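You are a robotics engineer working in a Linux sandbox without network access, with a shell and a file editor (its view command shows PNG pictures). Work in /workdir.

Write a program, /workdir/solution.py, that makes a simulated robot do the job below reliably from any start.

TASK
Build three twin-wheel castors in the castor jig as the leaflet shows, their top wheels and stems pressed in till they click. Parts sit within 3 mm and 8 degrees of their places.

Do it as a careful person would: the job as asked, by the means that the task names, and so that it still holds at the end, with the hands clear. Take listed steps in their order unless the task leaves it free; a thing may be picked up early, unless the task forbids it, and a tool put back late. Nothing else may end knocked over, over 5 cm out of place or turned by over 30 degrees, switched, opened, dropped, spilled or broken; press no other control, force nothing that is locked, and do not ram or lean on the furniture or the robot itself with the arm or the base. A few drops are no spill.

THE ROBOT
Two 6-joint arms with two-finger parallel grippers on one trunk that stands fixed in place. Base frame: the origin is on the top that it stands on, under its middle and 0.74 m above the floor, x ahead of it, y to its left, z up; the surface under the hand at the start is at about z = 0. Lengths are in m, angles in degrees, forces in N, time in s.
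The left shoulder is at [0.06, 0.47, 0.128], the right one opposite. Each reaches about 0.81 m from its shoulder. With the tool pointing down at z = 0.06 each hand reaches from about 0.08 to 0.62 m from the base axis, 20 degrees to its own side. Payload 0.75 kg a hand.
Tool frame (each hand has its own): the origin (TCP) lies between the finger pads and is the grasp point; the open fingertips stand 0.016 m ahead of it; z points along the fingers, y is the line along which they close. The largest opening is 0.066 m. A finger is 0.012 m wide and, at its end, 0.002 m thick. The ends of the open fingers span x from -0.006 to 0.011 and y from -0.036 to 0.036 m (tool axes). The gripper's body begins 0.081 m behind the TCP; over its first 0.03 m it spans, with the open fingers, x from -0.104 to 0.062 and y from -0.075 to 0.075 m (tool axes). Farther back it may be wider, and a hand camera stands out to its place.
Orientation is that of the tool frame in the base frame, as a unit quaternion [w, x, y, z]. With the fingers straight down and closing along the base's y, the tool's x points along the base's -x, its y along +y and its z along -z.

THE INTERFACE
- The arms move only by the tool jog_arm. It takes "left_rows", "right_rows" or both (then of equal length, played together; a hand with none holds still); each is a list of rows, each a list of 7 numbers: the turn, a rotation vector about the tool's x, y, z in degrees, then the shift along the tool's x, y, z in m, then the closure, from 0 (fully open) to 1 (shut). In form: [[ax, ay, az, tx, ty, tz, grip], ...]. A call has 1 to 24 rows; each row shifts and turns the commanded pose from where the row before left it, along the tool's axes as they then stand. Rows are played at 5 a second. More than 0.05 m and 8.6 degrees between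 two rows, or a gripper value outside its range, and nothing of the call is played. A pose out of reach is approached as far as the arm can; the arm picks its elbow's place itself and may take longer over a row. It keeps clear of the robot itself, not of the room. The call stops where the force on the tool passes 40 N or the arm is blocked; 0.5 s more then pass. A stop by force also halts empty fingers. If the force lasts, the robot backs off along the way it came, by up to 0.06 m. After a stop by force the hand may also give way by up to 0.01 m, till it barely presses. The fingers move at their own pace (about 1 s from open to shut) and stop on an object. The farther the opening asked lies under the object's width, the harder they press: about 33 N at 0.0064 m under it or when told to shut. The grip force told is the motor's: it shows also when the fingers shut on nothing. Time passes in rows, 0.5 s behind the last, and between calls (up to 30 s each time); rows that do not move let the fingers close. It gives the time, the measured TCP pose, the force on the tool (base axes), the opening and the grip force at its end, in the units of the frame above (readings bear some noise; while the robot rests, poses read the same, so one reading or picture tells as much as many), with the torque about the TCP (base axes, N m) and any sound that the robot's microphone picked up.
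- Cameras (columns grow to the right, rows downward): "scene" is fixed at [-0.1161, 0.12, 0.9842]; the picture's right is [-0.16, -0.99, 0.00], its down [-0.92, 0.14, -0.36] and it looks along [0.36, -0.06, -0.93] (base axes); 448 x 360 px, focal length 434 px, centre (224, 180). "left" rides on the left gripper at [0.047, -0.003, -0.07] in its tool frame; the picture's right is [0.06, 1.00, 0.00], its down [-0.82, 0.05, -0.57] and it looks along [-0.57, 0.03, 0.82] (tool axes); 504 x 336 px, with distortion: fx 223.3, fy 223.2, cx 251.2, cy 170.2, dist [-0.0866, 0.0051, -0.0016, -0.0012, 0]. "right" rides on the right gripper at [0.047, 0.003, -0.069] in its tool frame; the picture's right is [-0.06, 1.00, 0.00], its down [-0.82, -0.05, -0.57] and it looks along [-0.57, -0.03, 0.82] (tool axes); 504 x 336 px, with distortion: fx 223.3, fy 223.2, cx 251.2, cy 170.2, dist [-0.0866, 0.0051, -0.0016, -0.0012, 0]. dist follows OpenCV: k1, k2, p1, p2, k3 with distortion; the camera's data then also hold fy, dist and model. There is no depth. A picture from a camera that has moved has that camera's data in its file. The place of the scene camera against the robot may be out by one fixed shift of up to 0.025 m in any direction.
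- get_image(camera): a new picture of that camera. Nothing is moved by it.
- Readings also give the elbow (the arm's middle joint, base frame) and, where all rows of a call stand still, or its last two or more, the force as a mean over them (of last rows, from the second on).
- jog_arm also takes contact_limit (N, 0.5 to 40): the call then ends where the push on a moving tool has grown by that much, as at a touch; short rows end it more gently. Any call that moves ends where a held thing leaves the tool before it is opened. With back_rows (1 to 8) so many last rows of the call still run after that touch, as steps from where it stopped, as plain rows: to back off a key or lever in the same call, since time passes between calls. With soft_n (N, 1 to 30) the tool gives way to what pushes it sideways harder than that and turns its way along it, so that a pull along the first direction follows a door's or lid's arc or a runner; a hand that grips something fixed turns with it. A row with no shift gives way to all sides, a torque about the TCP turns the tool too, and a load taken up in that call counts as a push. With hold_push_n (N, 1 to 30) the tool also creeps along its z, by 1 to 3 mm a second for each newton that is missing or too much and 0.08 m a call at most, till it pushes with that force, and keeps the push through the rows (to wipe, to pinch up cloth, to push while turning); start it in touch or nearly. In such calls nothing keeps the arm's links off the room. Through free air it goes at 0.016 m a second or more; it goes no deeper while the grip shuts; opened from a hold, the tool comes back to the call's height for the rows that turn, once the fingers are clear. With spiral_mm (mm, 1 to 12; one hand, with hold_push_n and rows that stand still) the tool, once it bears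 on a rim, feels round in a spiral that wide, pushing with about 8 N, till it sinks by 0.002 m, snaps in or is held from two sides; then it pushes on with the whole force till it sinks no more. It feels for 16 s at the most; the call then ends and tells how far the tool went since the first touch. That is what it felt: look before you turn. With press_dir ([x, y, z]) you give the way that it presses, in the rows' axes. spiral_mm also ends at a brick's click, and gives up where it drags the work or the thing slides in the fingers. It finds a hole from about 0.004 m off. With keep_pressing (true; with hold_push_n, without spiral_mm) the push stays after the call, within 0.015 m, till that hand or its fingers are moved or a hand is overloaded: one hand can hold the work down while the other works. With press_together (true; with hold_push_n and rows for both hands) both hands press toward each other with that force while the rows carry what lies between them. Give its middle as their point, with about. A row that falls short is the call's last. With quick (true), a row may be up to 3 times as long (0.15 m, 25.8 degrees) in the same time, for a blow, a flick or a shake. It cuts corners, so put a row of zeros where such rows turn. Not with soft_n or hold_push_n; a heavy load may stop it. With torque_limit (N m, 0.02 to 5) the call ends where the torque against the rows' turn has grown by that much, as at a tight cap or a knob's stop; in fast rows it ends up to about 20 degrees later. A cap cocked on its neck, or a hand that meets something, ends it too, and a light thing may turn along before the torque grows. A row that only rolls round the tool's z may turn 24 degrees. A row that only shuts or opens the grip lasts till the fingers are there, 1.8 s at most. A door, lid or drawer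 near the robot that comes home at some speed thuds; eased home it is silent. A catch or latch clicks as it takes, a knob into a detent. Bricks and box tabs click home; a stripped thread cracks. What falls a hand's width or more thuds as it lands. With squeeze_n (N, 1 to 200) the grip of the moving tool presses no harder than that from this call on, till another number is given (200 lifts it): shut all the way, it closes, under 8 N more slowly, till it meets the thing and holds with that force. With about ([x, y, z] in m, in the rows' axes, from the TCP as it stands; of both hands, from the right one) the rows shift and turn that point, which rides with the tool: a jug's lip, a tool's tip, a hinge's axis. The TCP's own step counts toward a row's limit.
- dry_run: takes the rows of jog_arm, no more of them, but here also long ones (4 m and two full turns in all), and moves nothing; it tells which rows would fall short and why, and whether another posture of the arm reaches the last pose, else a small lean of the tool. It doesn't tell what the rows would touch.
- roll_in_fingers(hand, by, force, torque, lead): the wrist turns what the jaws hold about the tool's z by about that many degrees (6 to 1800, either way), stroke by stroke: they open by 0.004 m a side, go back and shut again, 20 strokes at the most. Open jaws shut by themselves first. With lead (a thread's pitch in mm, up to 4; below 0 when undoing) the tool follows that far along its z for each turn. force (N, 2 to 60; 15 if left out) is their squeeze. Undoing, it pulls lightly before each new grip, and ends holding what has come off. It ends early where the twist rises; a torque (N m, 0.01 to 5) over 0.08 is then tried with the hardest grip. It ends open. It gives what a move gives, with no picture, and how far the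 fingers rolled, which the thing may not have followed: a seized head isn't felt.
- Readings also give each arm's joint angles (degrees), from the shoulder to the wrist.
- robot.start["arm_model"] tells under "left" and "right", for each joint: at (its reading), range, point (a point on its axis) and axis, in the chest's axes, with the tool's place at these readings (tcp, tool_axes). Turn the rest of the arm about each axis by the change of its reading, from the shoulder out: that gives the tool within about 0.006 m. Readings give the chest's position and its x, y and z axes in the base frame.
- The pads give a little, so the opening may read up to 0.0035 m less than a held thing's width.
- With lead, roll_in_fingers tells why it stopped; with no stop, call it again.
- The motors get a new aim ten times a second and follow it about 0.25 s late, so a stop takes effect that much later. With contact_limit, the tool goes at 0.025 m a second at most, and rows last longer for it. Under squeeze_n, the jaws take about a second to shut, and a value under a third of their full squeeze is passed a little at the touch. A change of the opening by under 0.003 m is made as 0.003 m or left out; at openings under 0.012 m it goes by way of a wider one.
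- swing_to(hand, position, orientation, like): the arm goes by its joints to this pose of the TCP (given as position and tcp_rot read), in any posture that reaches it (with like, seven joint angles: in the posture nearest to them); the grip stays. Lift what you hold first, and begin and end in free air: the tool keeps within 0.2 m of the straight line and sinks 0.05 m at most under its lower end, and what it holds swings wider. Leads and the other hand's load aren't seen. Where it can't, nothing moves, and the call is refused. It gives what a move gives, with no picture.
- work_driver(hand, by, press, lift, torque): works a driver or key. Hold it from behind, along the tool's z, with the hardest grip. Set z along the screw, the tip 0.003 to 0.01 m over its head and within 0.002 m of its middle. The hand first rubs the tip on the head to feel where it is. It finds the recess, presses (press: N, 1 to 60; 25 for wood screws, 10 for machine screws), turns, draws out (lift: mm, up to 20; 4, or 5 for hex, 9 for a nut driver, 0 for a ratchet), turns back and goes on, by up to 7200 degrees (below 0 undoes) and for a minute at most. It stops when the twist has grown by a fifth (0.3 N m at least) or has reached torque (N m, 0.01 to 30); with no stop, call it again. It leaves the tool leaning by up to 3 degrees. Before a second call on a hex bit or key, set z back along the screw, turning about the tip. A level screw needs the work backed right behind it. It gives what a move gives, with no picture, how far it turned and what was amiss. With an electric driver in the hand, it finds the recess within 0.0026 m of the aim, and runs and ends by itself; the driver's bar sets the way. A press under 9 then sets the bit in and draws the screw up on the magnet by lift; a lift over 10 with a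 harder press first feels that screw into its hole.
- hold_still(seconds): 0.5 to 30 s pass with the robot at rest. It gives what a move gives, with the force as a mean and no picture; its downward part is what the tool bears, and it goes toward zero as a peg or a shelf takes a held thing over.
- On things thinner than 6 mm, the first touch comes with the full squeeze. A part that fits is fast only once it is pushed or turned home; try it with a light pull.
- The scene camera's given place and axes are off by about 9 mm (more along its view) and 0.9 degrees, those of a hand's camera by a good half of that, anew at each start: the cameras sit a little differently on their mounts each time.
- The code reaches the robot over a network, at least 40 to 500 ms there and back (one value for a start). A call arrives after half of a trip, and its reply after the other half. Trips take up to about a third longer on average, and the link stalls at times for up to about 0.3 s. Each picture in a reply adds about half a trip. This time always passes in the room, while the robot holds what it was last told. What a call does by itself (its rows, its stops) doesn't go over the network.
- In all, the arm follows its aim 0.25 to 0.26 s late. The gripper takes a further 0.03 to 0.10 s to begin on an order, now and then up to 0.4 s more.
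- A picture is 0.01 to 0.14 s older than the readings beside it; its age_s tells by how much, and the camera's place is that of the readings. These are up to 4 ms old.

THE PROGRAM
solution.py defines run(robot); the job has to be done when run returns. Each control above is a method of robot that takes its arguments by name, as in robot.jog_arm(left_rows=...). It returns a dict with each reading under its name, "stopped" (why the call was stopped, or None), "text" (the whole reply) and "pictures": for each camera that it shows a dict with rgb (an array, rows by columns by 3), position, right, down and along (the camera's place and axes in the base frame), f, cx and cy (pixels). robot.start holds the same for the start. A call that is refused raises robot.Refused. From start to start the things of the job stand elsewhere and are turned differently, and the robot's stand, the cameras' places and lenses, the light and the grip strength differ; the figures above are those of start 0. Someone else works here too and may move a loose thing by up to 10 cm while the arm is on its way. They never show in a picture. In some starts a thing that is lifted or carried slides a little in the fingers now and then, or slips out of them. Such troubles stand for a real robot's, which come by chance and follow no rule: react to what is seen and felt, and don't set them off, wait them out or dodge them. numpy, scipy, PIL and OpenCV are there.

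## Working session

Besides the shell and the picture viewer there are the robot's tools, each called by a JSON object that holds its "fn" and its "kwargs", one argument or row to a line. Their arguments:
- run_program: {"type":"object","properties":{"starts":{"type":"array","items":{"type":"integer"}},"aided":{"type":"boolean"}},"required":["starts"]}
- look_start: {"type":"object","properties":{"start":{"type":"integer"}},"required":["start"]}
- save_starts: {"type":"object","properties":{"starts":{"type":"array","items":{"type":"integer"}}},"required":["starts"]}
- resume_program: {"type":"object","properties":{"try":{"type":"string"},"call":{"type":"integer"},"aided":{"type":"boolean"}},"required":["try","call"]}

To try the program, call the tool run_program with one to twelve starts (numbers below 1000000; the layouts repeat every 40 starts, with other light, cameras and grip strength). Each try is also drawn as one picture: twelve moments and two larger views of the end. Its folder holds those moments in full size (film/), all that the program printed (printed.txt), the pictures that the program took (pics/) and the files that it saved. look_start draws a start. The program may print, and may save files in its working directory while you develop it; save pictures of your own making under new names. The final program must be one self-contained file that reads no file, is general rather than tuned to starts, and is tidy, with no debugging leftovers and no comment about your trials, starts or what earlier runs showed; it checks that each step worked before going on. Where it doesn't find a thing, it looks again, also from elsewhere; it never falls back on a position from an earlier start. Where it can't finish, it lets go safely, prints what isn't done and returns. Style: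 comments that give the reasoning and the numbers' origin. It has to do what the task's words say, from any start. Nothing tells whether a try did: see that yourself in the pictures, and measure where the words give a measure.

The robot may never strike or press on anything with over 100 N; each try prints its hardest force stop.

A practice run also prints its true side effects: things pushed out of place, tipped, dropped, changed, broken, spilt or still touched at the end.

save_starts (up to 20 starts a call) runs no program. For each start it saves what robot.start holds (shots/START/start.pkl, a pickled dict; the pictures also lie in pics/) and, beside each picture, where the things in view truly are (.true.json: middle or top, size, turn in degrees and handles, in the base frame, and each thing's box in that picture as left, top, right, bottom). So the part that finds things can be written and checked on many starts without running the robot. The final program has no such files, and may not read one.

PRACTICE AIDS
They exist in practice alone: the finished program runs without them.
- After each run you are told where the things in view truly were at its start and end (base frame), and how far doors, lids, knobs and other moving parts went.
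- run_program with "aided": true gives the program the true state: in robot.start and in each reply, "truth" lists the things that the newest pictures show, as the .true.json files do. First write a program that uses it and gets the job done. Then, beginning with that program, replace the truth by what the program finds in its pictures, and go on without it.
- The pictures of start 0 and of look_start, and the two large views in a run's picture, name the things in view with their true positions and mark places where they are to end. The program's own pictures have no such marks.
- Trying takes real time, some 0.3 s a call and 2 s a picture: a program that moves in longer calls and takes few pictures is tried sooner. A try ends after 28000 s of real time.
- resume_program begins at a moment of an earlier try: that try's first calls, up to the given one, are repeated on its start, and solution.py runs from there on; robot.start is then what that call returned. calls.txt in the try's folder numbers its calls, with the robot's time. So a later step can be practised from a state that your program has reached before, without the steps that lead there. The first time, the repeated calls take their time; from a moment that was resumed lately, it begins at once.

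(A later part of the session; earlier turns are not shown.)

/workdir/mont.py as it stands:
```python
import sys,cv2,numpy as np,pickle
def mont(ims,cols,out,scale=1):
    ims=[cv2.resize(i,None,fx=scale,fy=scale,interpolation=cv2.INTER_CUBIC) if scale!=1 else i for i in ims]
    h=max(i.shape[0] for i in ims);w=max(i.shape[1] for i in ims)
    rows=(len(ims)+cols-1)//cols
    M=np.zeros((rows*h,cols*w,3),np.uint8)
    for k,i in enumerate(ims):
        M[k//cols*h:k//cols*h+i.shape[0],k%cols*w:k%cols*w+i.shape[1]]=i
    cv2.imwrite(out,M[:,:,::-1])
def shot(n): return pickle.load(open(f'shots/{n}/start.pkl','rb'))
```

View /workdir/v/a.png

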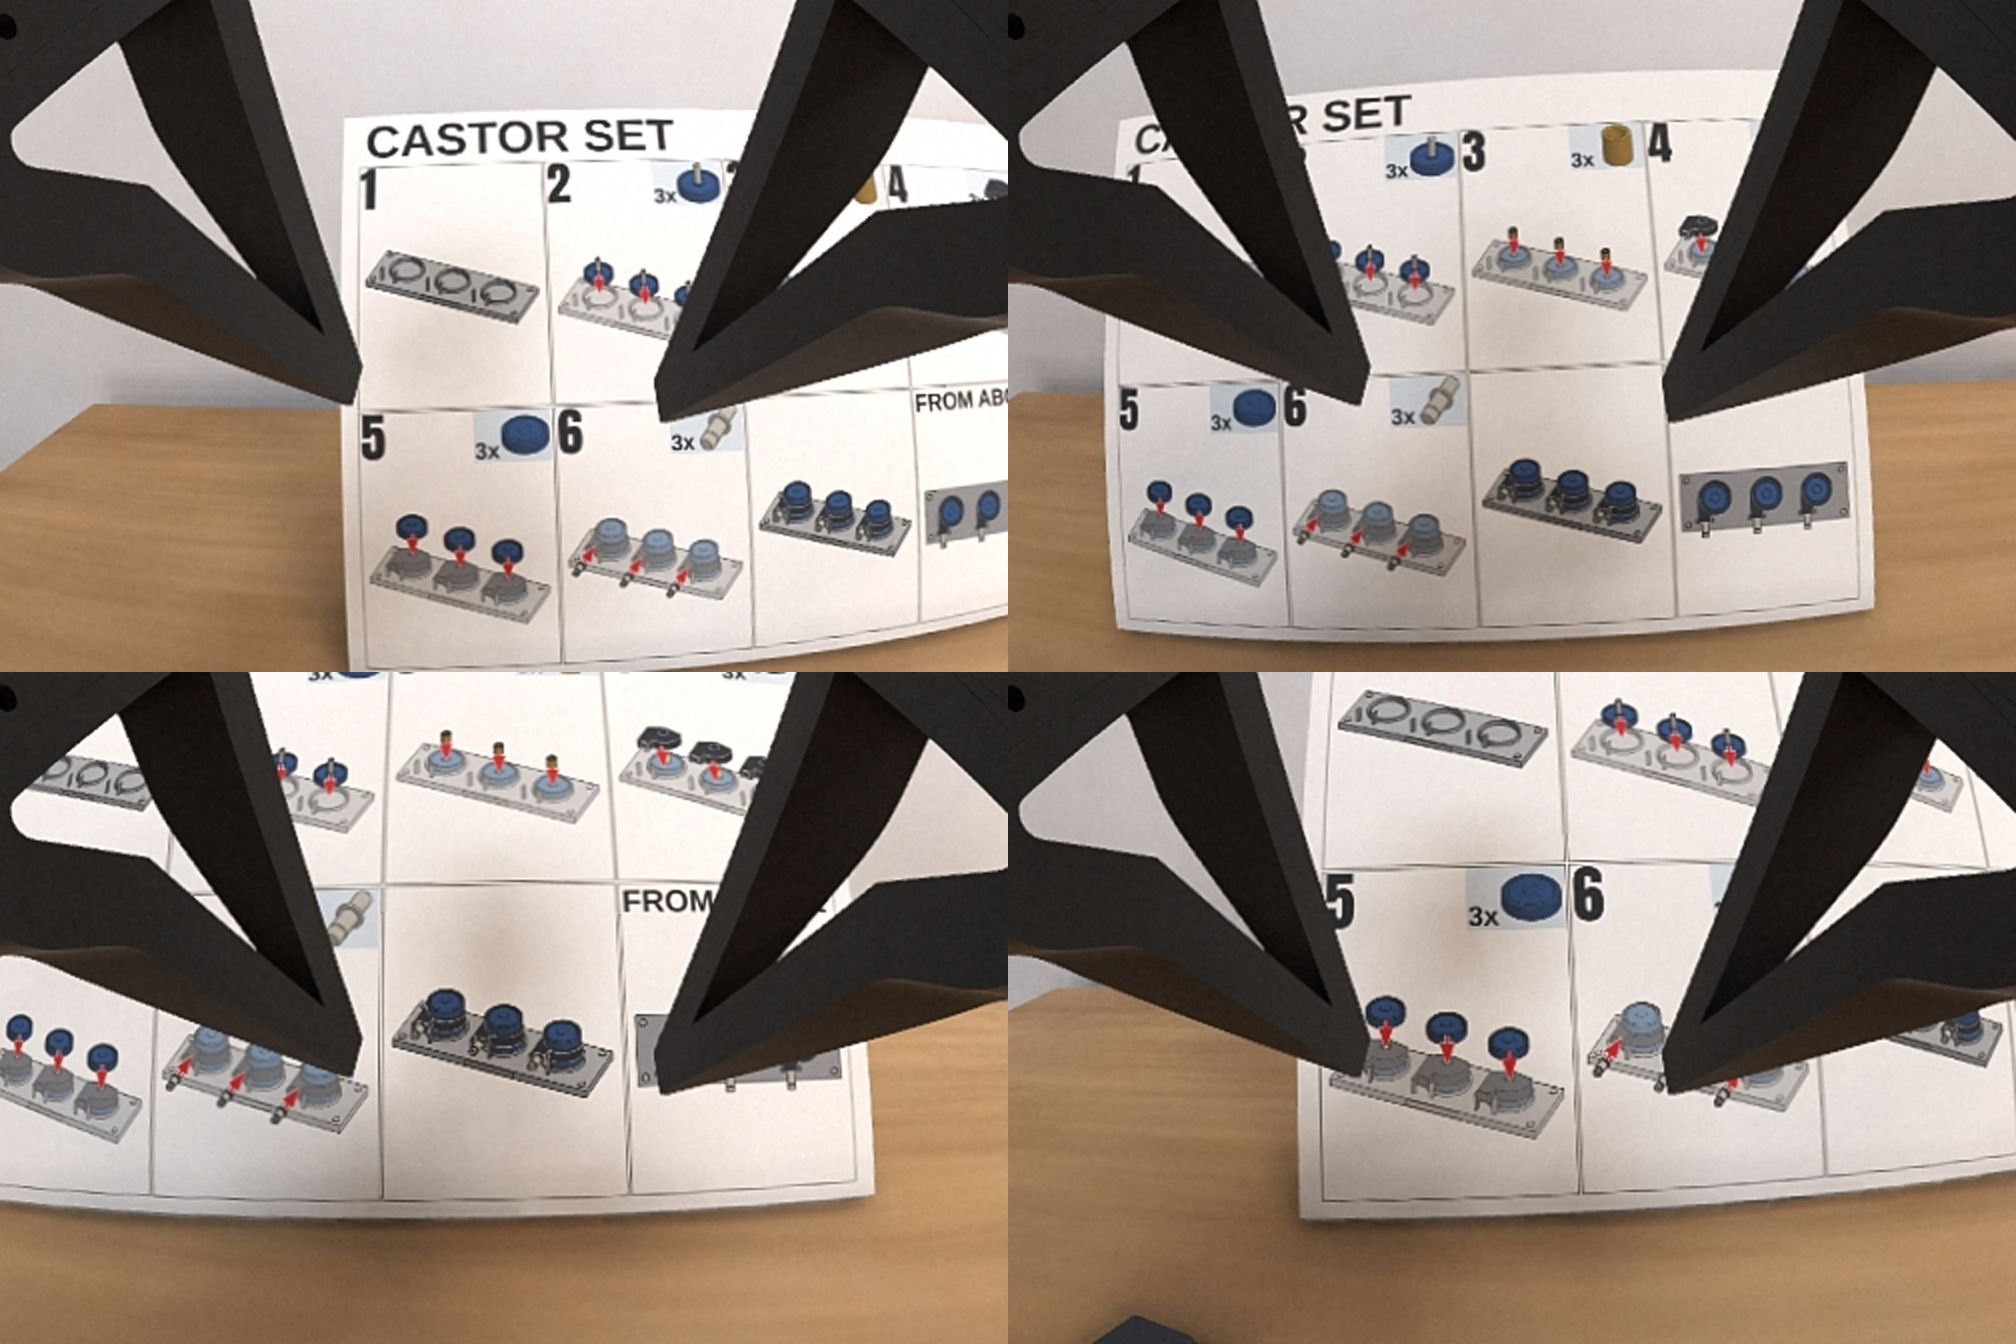

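View /workdir/v/b.png

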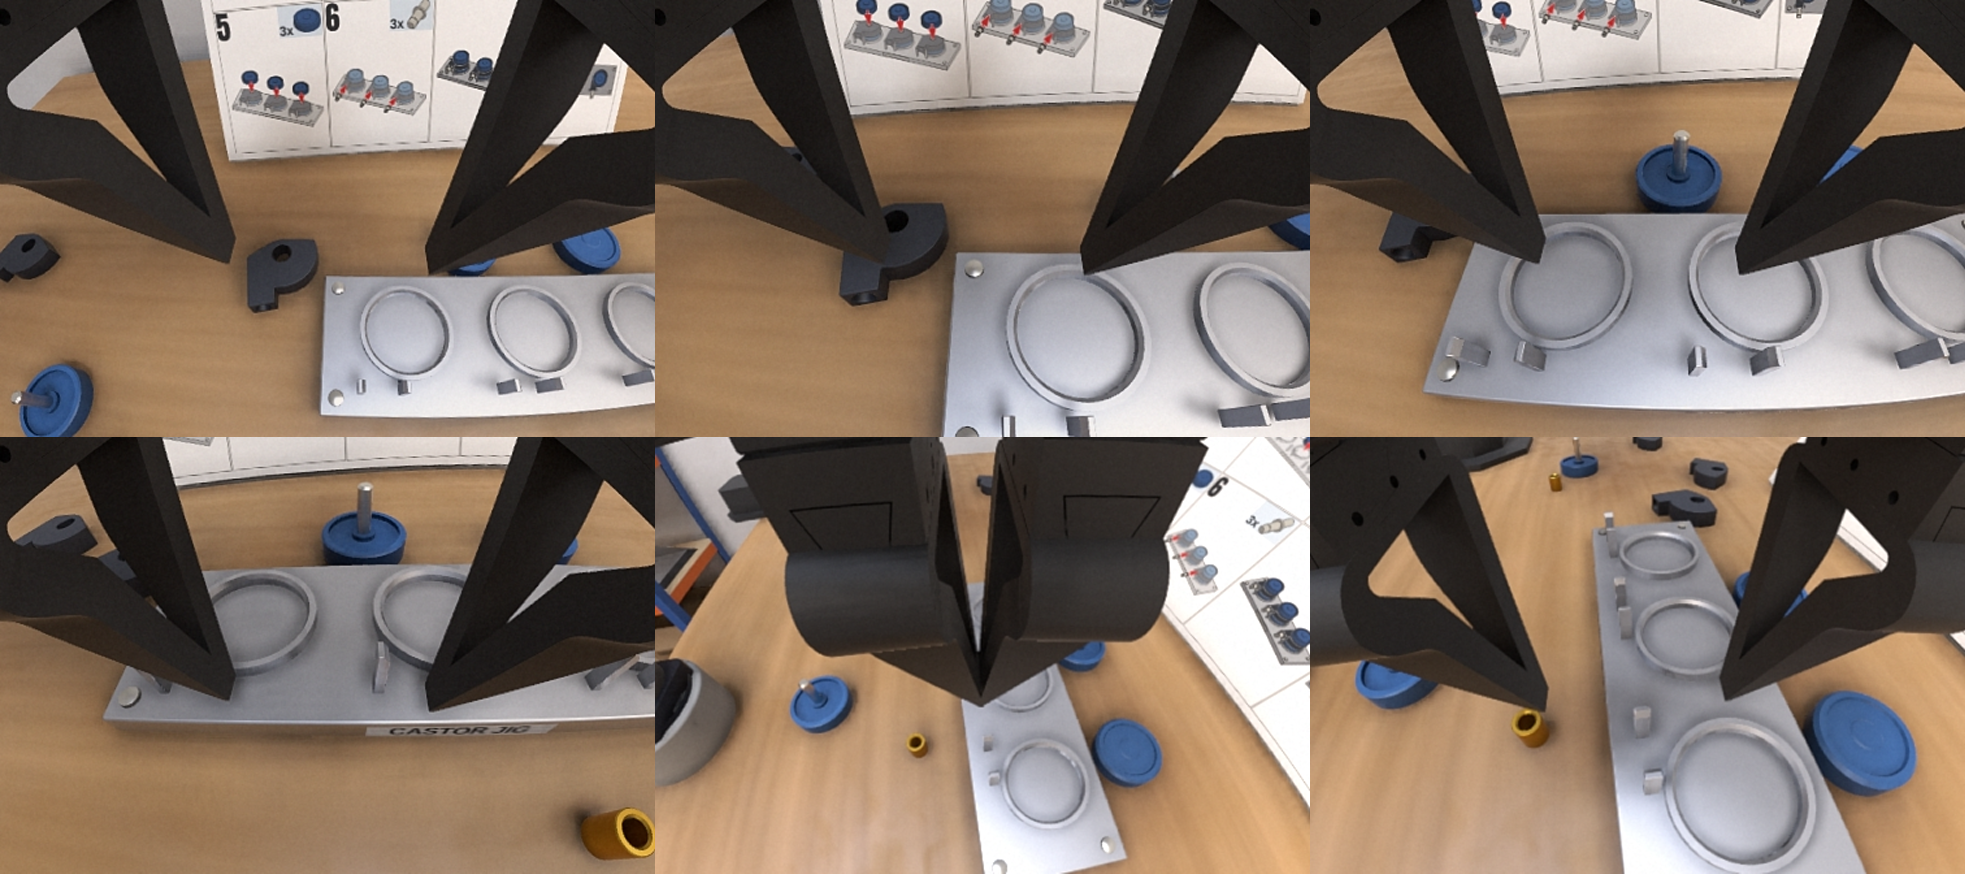

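View /workdir/v/c.png

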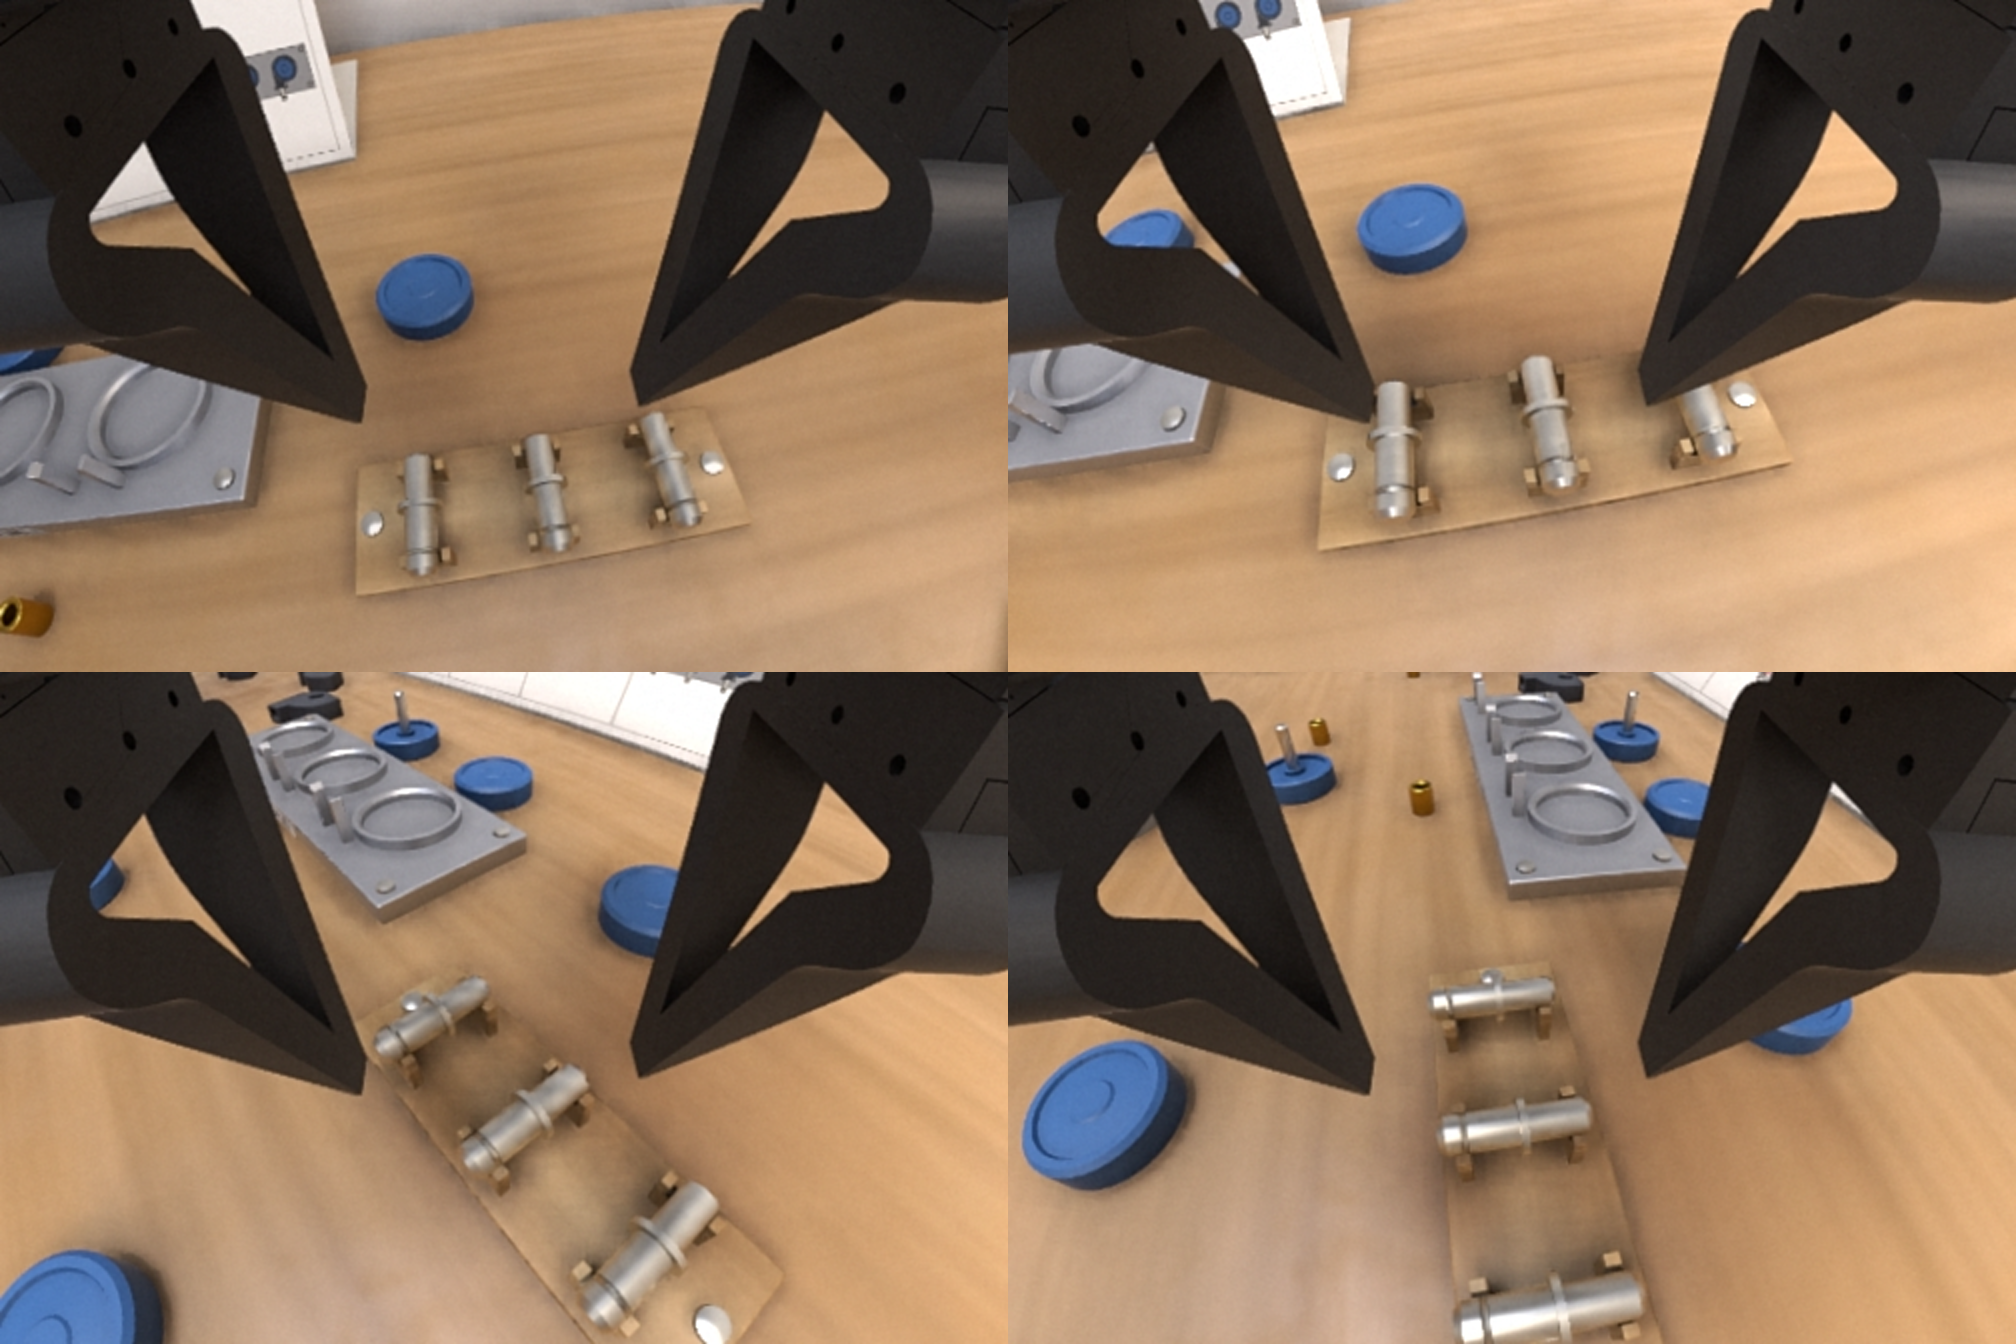

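View /workdir/v/d.png

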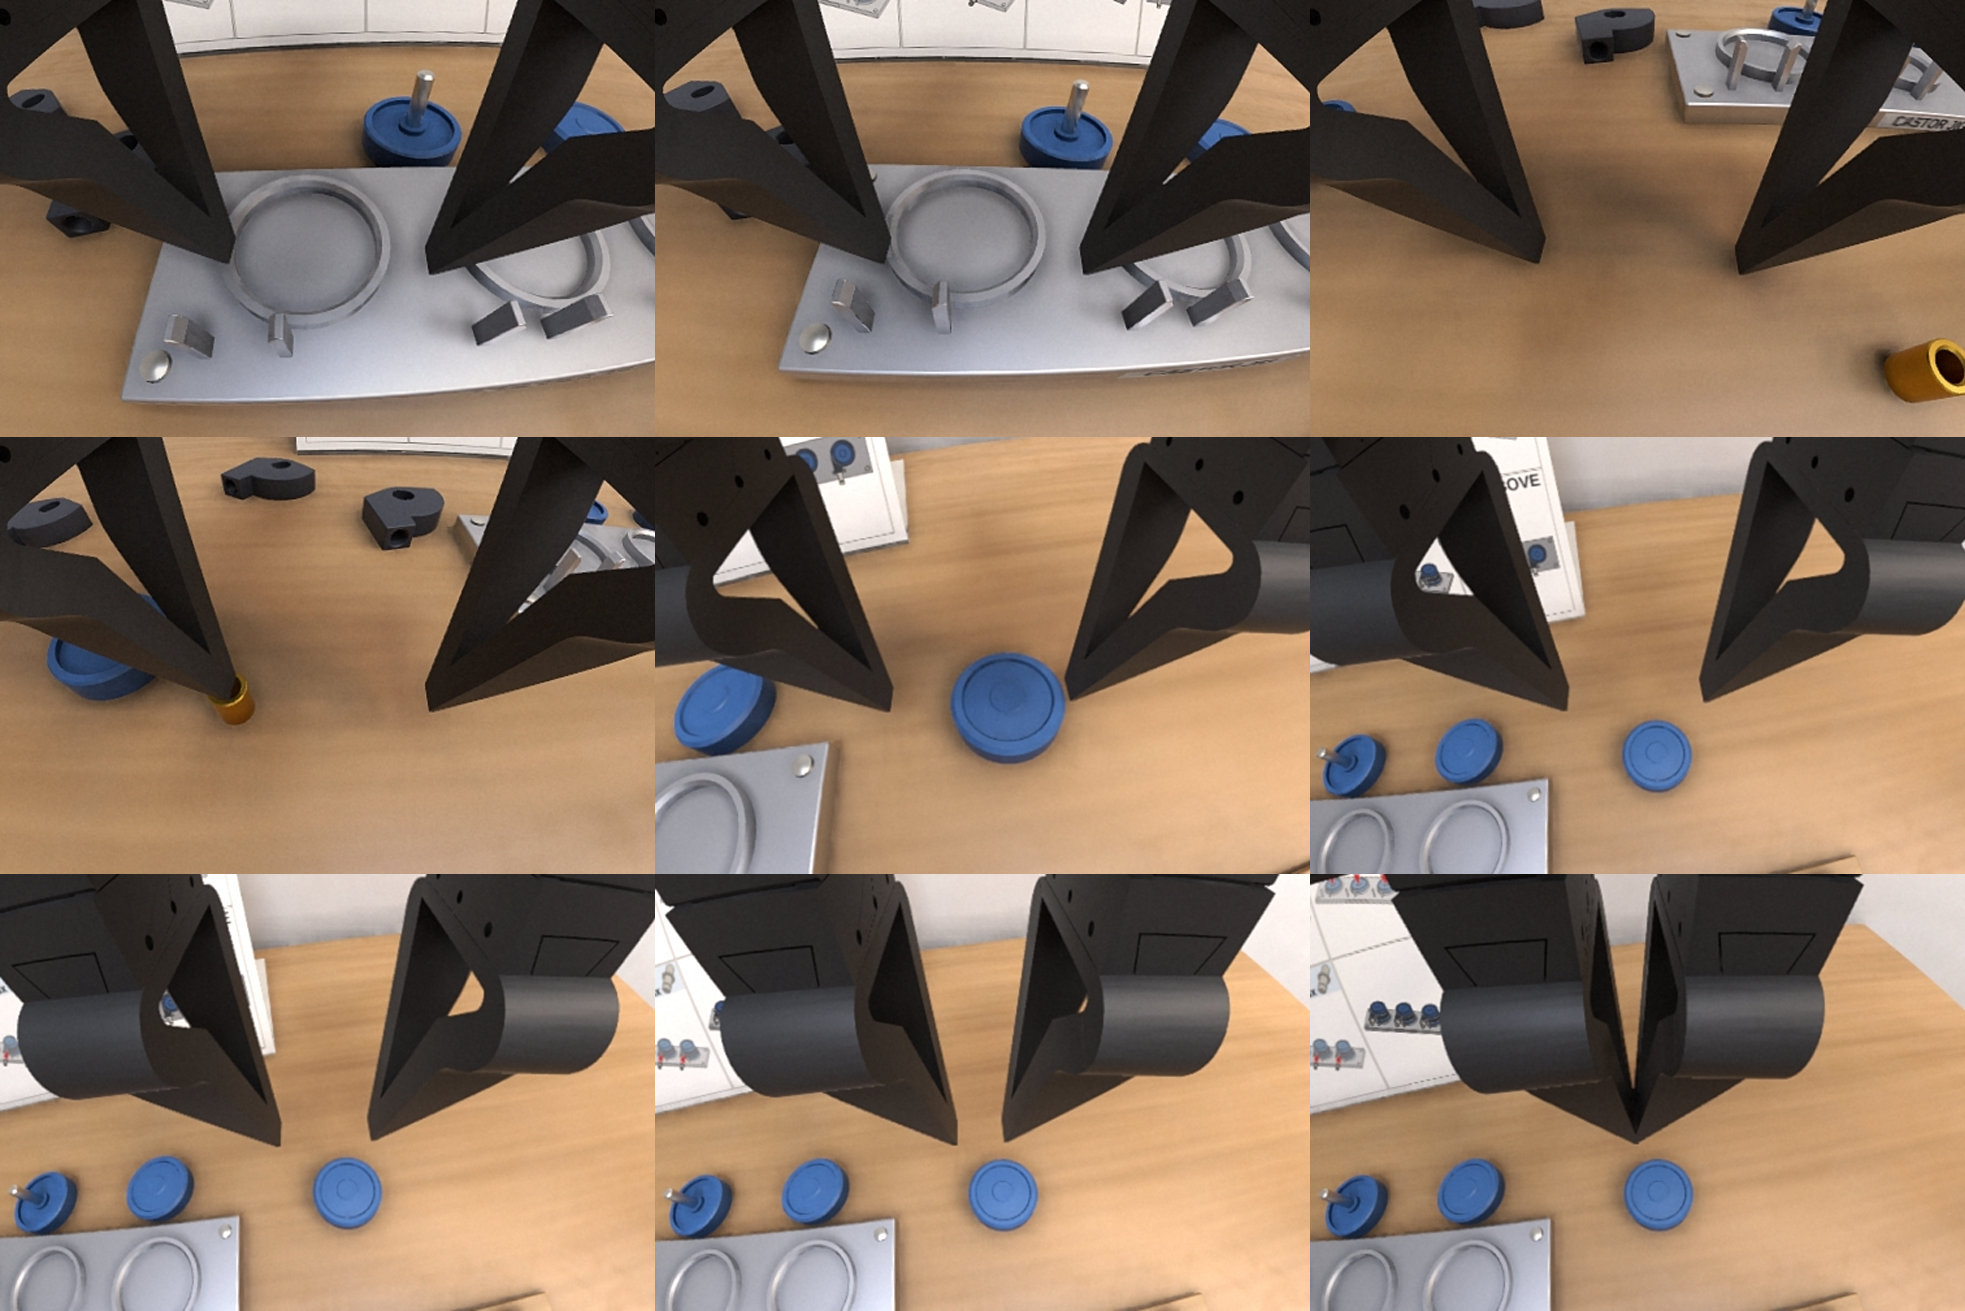

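```bash
cd /workdir && cat > cam0.py <<'E'
import numpy as np,cv2
def camR(p):
    R=np.array([p['right'],p['down'],p['along']],float).T
    u,s,v=np.linalg.svd(R);return u@v
def projc(p,X):
    z=np.maximum(X[...,2],1e-4);x=X[...,0]/z;y=X[...,1]/z
    if 'dist' in p:
        k1,k2,p1,p2,k3=p['dist'];r2=x*x+y*y;g=1+k1*r2+k2*r2*r2+k3*r2**3
        x,y=x*g+2*p1*x*y+p2*(r2+2*x*x),y*g+p1*(r2+2*y*y)+2*p2*x*y
    return np.stack([p['f']*x+p['cx'],p.get('fy',p['f'])*y+p['cy']],-1)
def proj(p,X): return projc(p,(X-p['position'])@camR(p))
def top(p,x0,x1,y0,y1,res,z=0):
    xs=np.arange(x1,x0,-res);ys=np.arange(y1,y0,-res)
    X=np.stack([*np.meshgrid(xs,ys,indexing='ij'),np.full((len(xs),len(ys)),z)],-1)
    uv=proj(p,X).astype(np.float32)
    return cv2.remap(p['rgb'],uv[...,0],uv[...,1],cv2.INTER_CUBIC)
E
python3 -c "
from mont import *;from cam0 import *
ims=[]
for n in range(40):
    s=shot(n);p=s['pictures']['scene']
    im=top(p,.1,.5,-.3,.3,.002,.01)
    for x in(.2,.3,.4): im[int((.5-x)/.002),::4]=(255,0,0)
    for y in(-.1,0,.1): im[::4,int((.3-y)/.002)]=(255,0,0)
    cv2.putText(im,str(n),(3,15),0,.6,(255,255,0),2);ims.append(im)
    if n<12: print(n,s['chest position'],s['arm_model']['left']['point'][1],[ (s['pictures'][c]['f'],s['pictures'][c]['cx'],s['pictures'][c]['cy'],s['pictures'][c]['dist'][0],s['pictures'][c]['rgb'].shape) for c in ('left','right')])
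mont(ims,6,'v/a.png')
mont([np.rot90(shot(n)['pictures']['left']['rgb'],2).copy() for n in range(1,21)],4,'v/b.png',.9)
"
```

```text
0 [-0.0001, -0.0, 0.1282] [0.06, 0.47, 0.0] [(223.3, 251.2, 170.2, np.float64(-0.0866), (336, 504, 3)), (223.3, 251.2, 170.2, np.float64(-0.0866), (336, 504, 3))]
1 [-0.0, -0.0001, 0.1281] [0.06, 0.47, 0.0] [(223.3, 251.2, 170.2, np.float64(-0.0866), (336, 504, 3)), (223.3, 251.2, 170.2, np.float64(-0.0866), (336, 504, 3))]
2 [-0.0, -0.0, 0.1279] [0.06, 0.47, 0.0] [(223.3, 251.2, 170.2, np.float64(-0.0866), (336, 504, 3)), (223.3, 251.2, 170.2, np.float64(-0.0866), (336, 504, 3))]
3 [-0.0001, -0.0002, 0.1281] [0.06, 0.47, 0.0] [(223.3, 251.2, 170.2, np.float64(-0.0866), (336, 504, 3)), (223.3, 251.2, 170.2, np.float64(-0.0866), (336, 504, 3))]
4 [0.0001, -0.0, 0.128] [0.06, 0.47, 0.0] [(223.3, 251.2, 170.2, np.float64(-0.0866), (336, 504, 3)), (223.3, 251.2, 170.2, np.float64(-0.0866), (336, 504, 3))]
5 [-0.0, -0.0, 0.128] [0.06, 0.47, 0.0] [(223.3, 251.2, 170.2, np.float64(-0.0866), (336, 504, 3)), (223.3, 251.2, 170.2, np.float64(-0.0866), (336, 504, 3))]
6 [0.0002, -0.0002, 0.1279] [0.06, 0.47, 0.0] [(223.3, 251.2, 170.2, np.float64(-0.0866), (336, 504, 3)), (223.3, 251.2, 170.2, np.float64(-0.0866), (336, 504, 3))]
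7 [-0.0002, -0.0001, 0.128] [0.06, 0.47, 0.0] [(223.3, 251.2, 170.2, np.float64(-0.0866), (336, 504, 3)), (223.3, 251.2, 170.2, np.float64(-0.0866), (336, 504, 3))]
8 [-0.0001, -0.0001, 0.128] [0.06, 0.47, 0.0] [(223.3, 251.2, 170.2, np.float64(-0.0866), (336, 504, 3)), (223.3, 251.2, 170.2, np.float64(-0.0866), (336, 504, 3))]
9 [-0.0, -0.0002, 0.1281] [0.06, 0.47, 0.0] [(223.3, 251.2, 170.2, np.float64(-0.0866), (336, 504, 3)), (223.3, 251.2, 170.2, np.float64(-0.0866), (336, 504, 3))]
10 [-0.0001, -0.0, 0.128] [0.06, 0.47, 0.0] [(223.3, 251.2, 170.2, np.float64(-0.0866), (336, 504, 3)), (223.3, 251.2, 170.2, np.float64(-0.0866), (336, 504, 3))]
11 [-0.0, 0.0002, 0.128] [0.06, 0.47, 0.0] [(223.3, 251.2, 170.2, np.float64(-0.0866), (336, 504, 3)), (223.3, 251.2, 170.2, np.float64(-0.0866), (336, 504, 3))]
```

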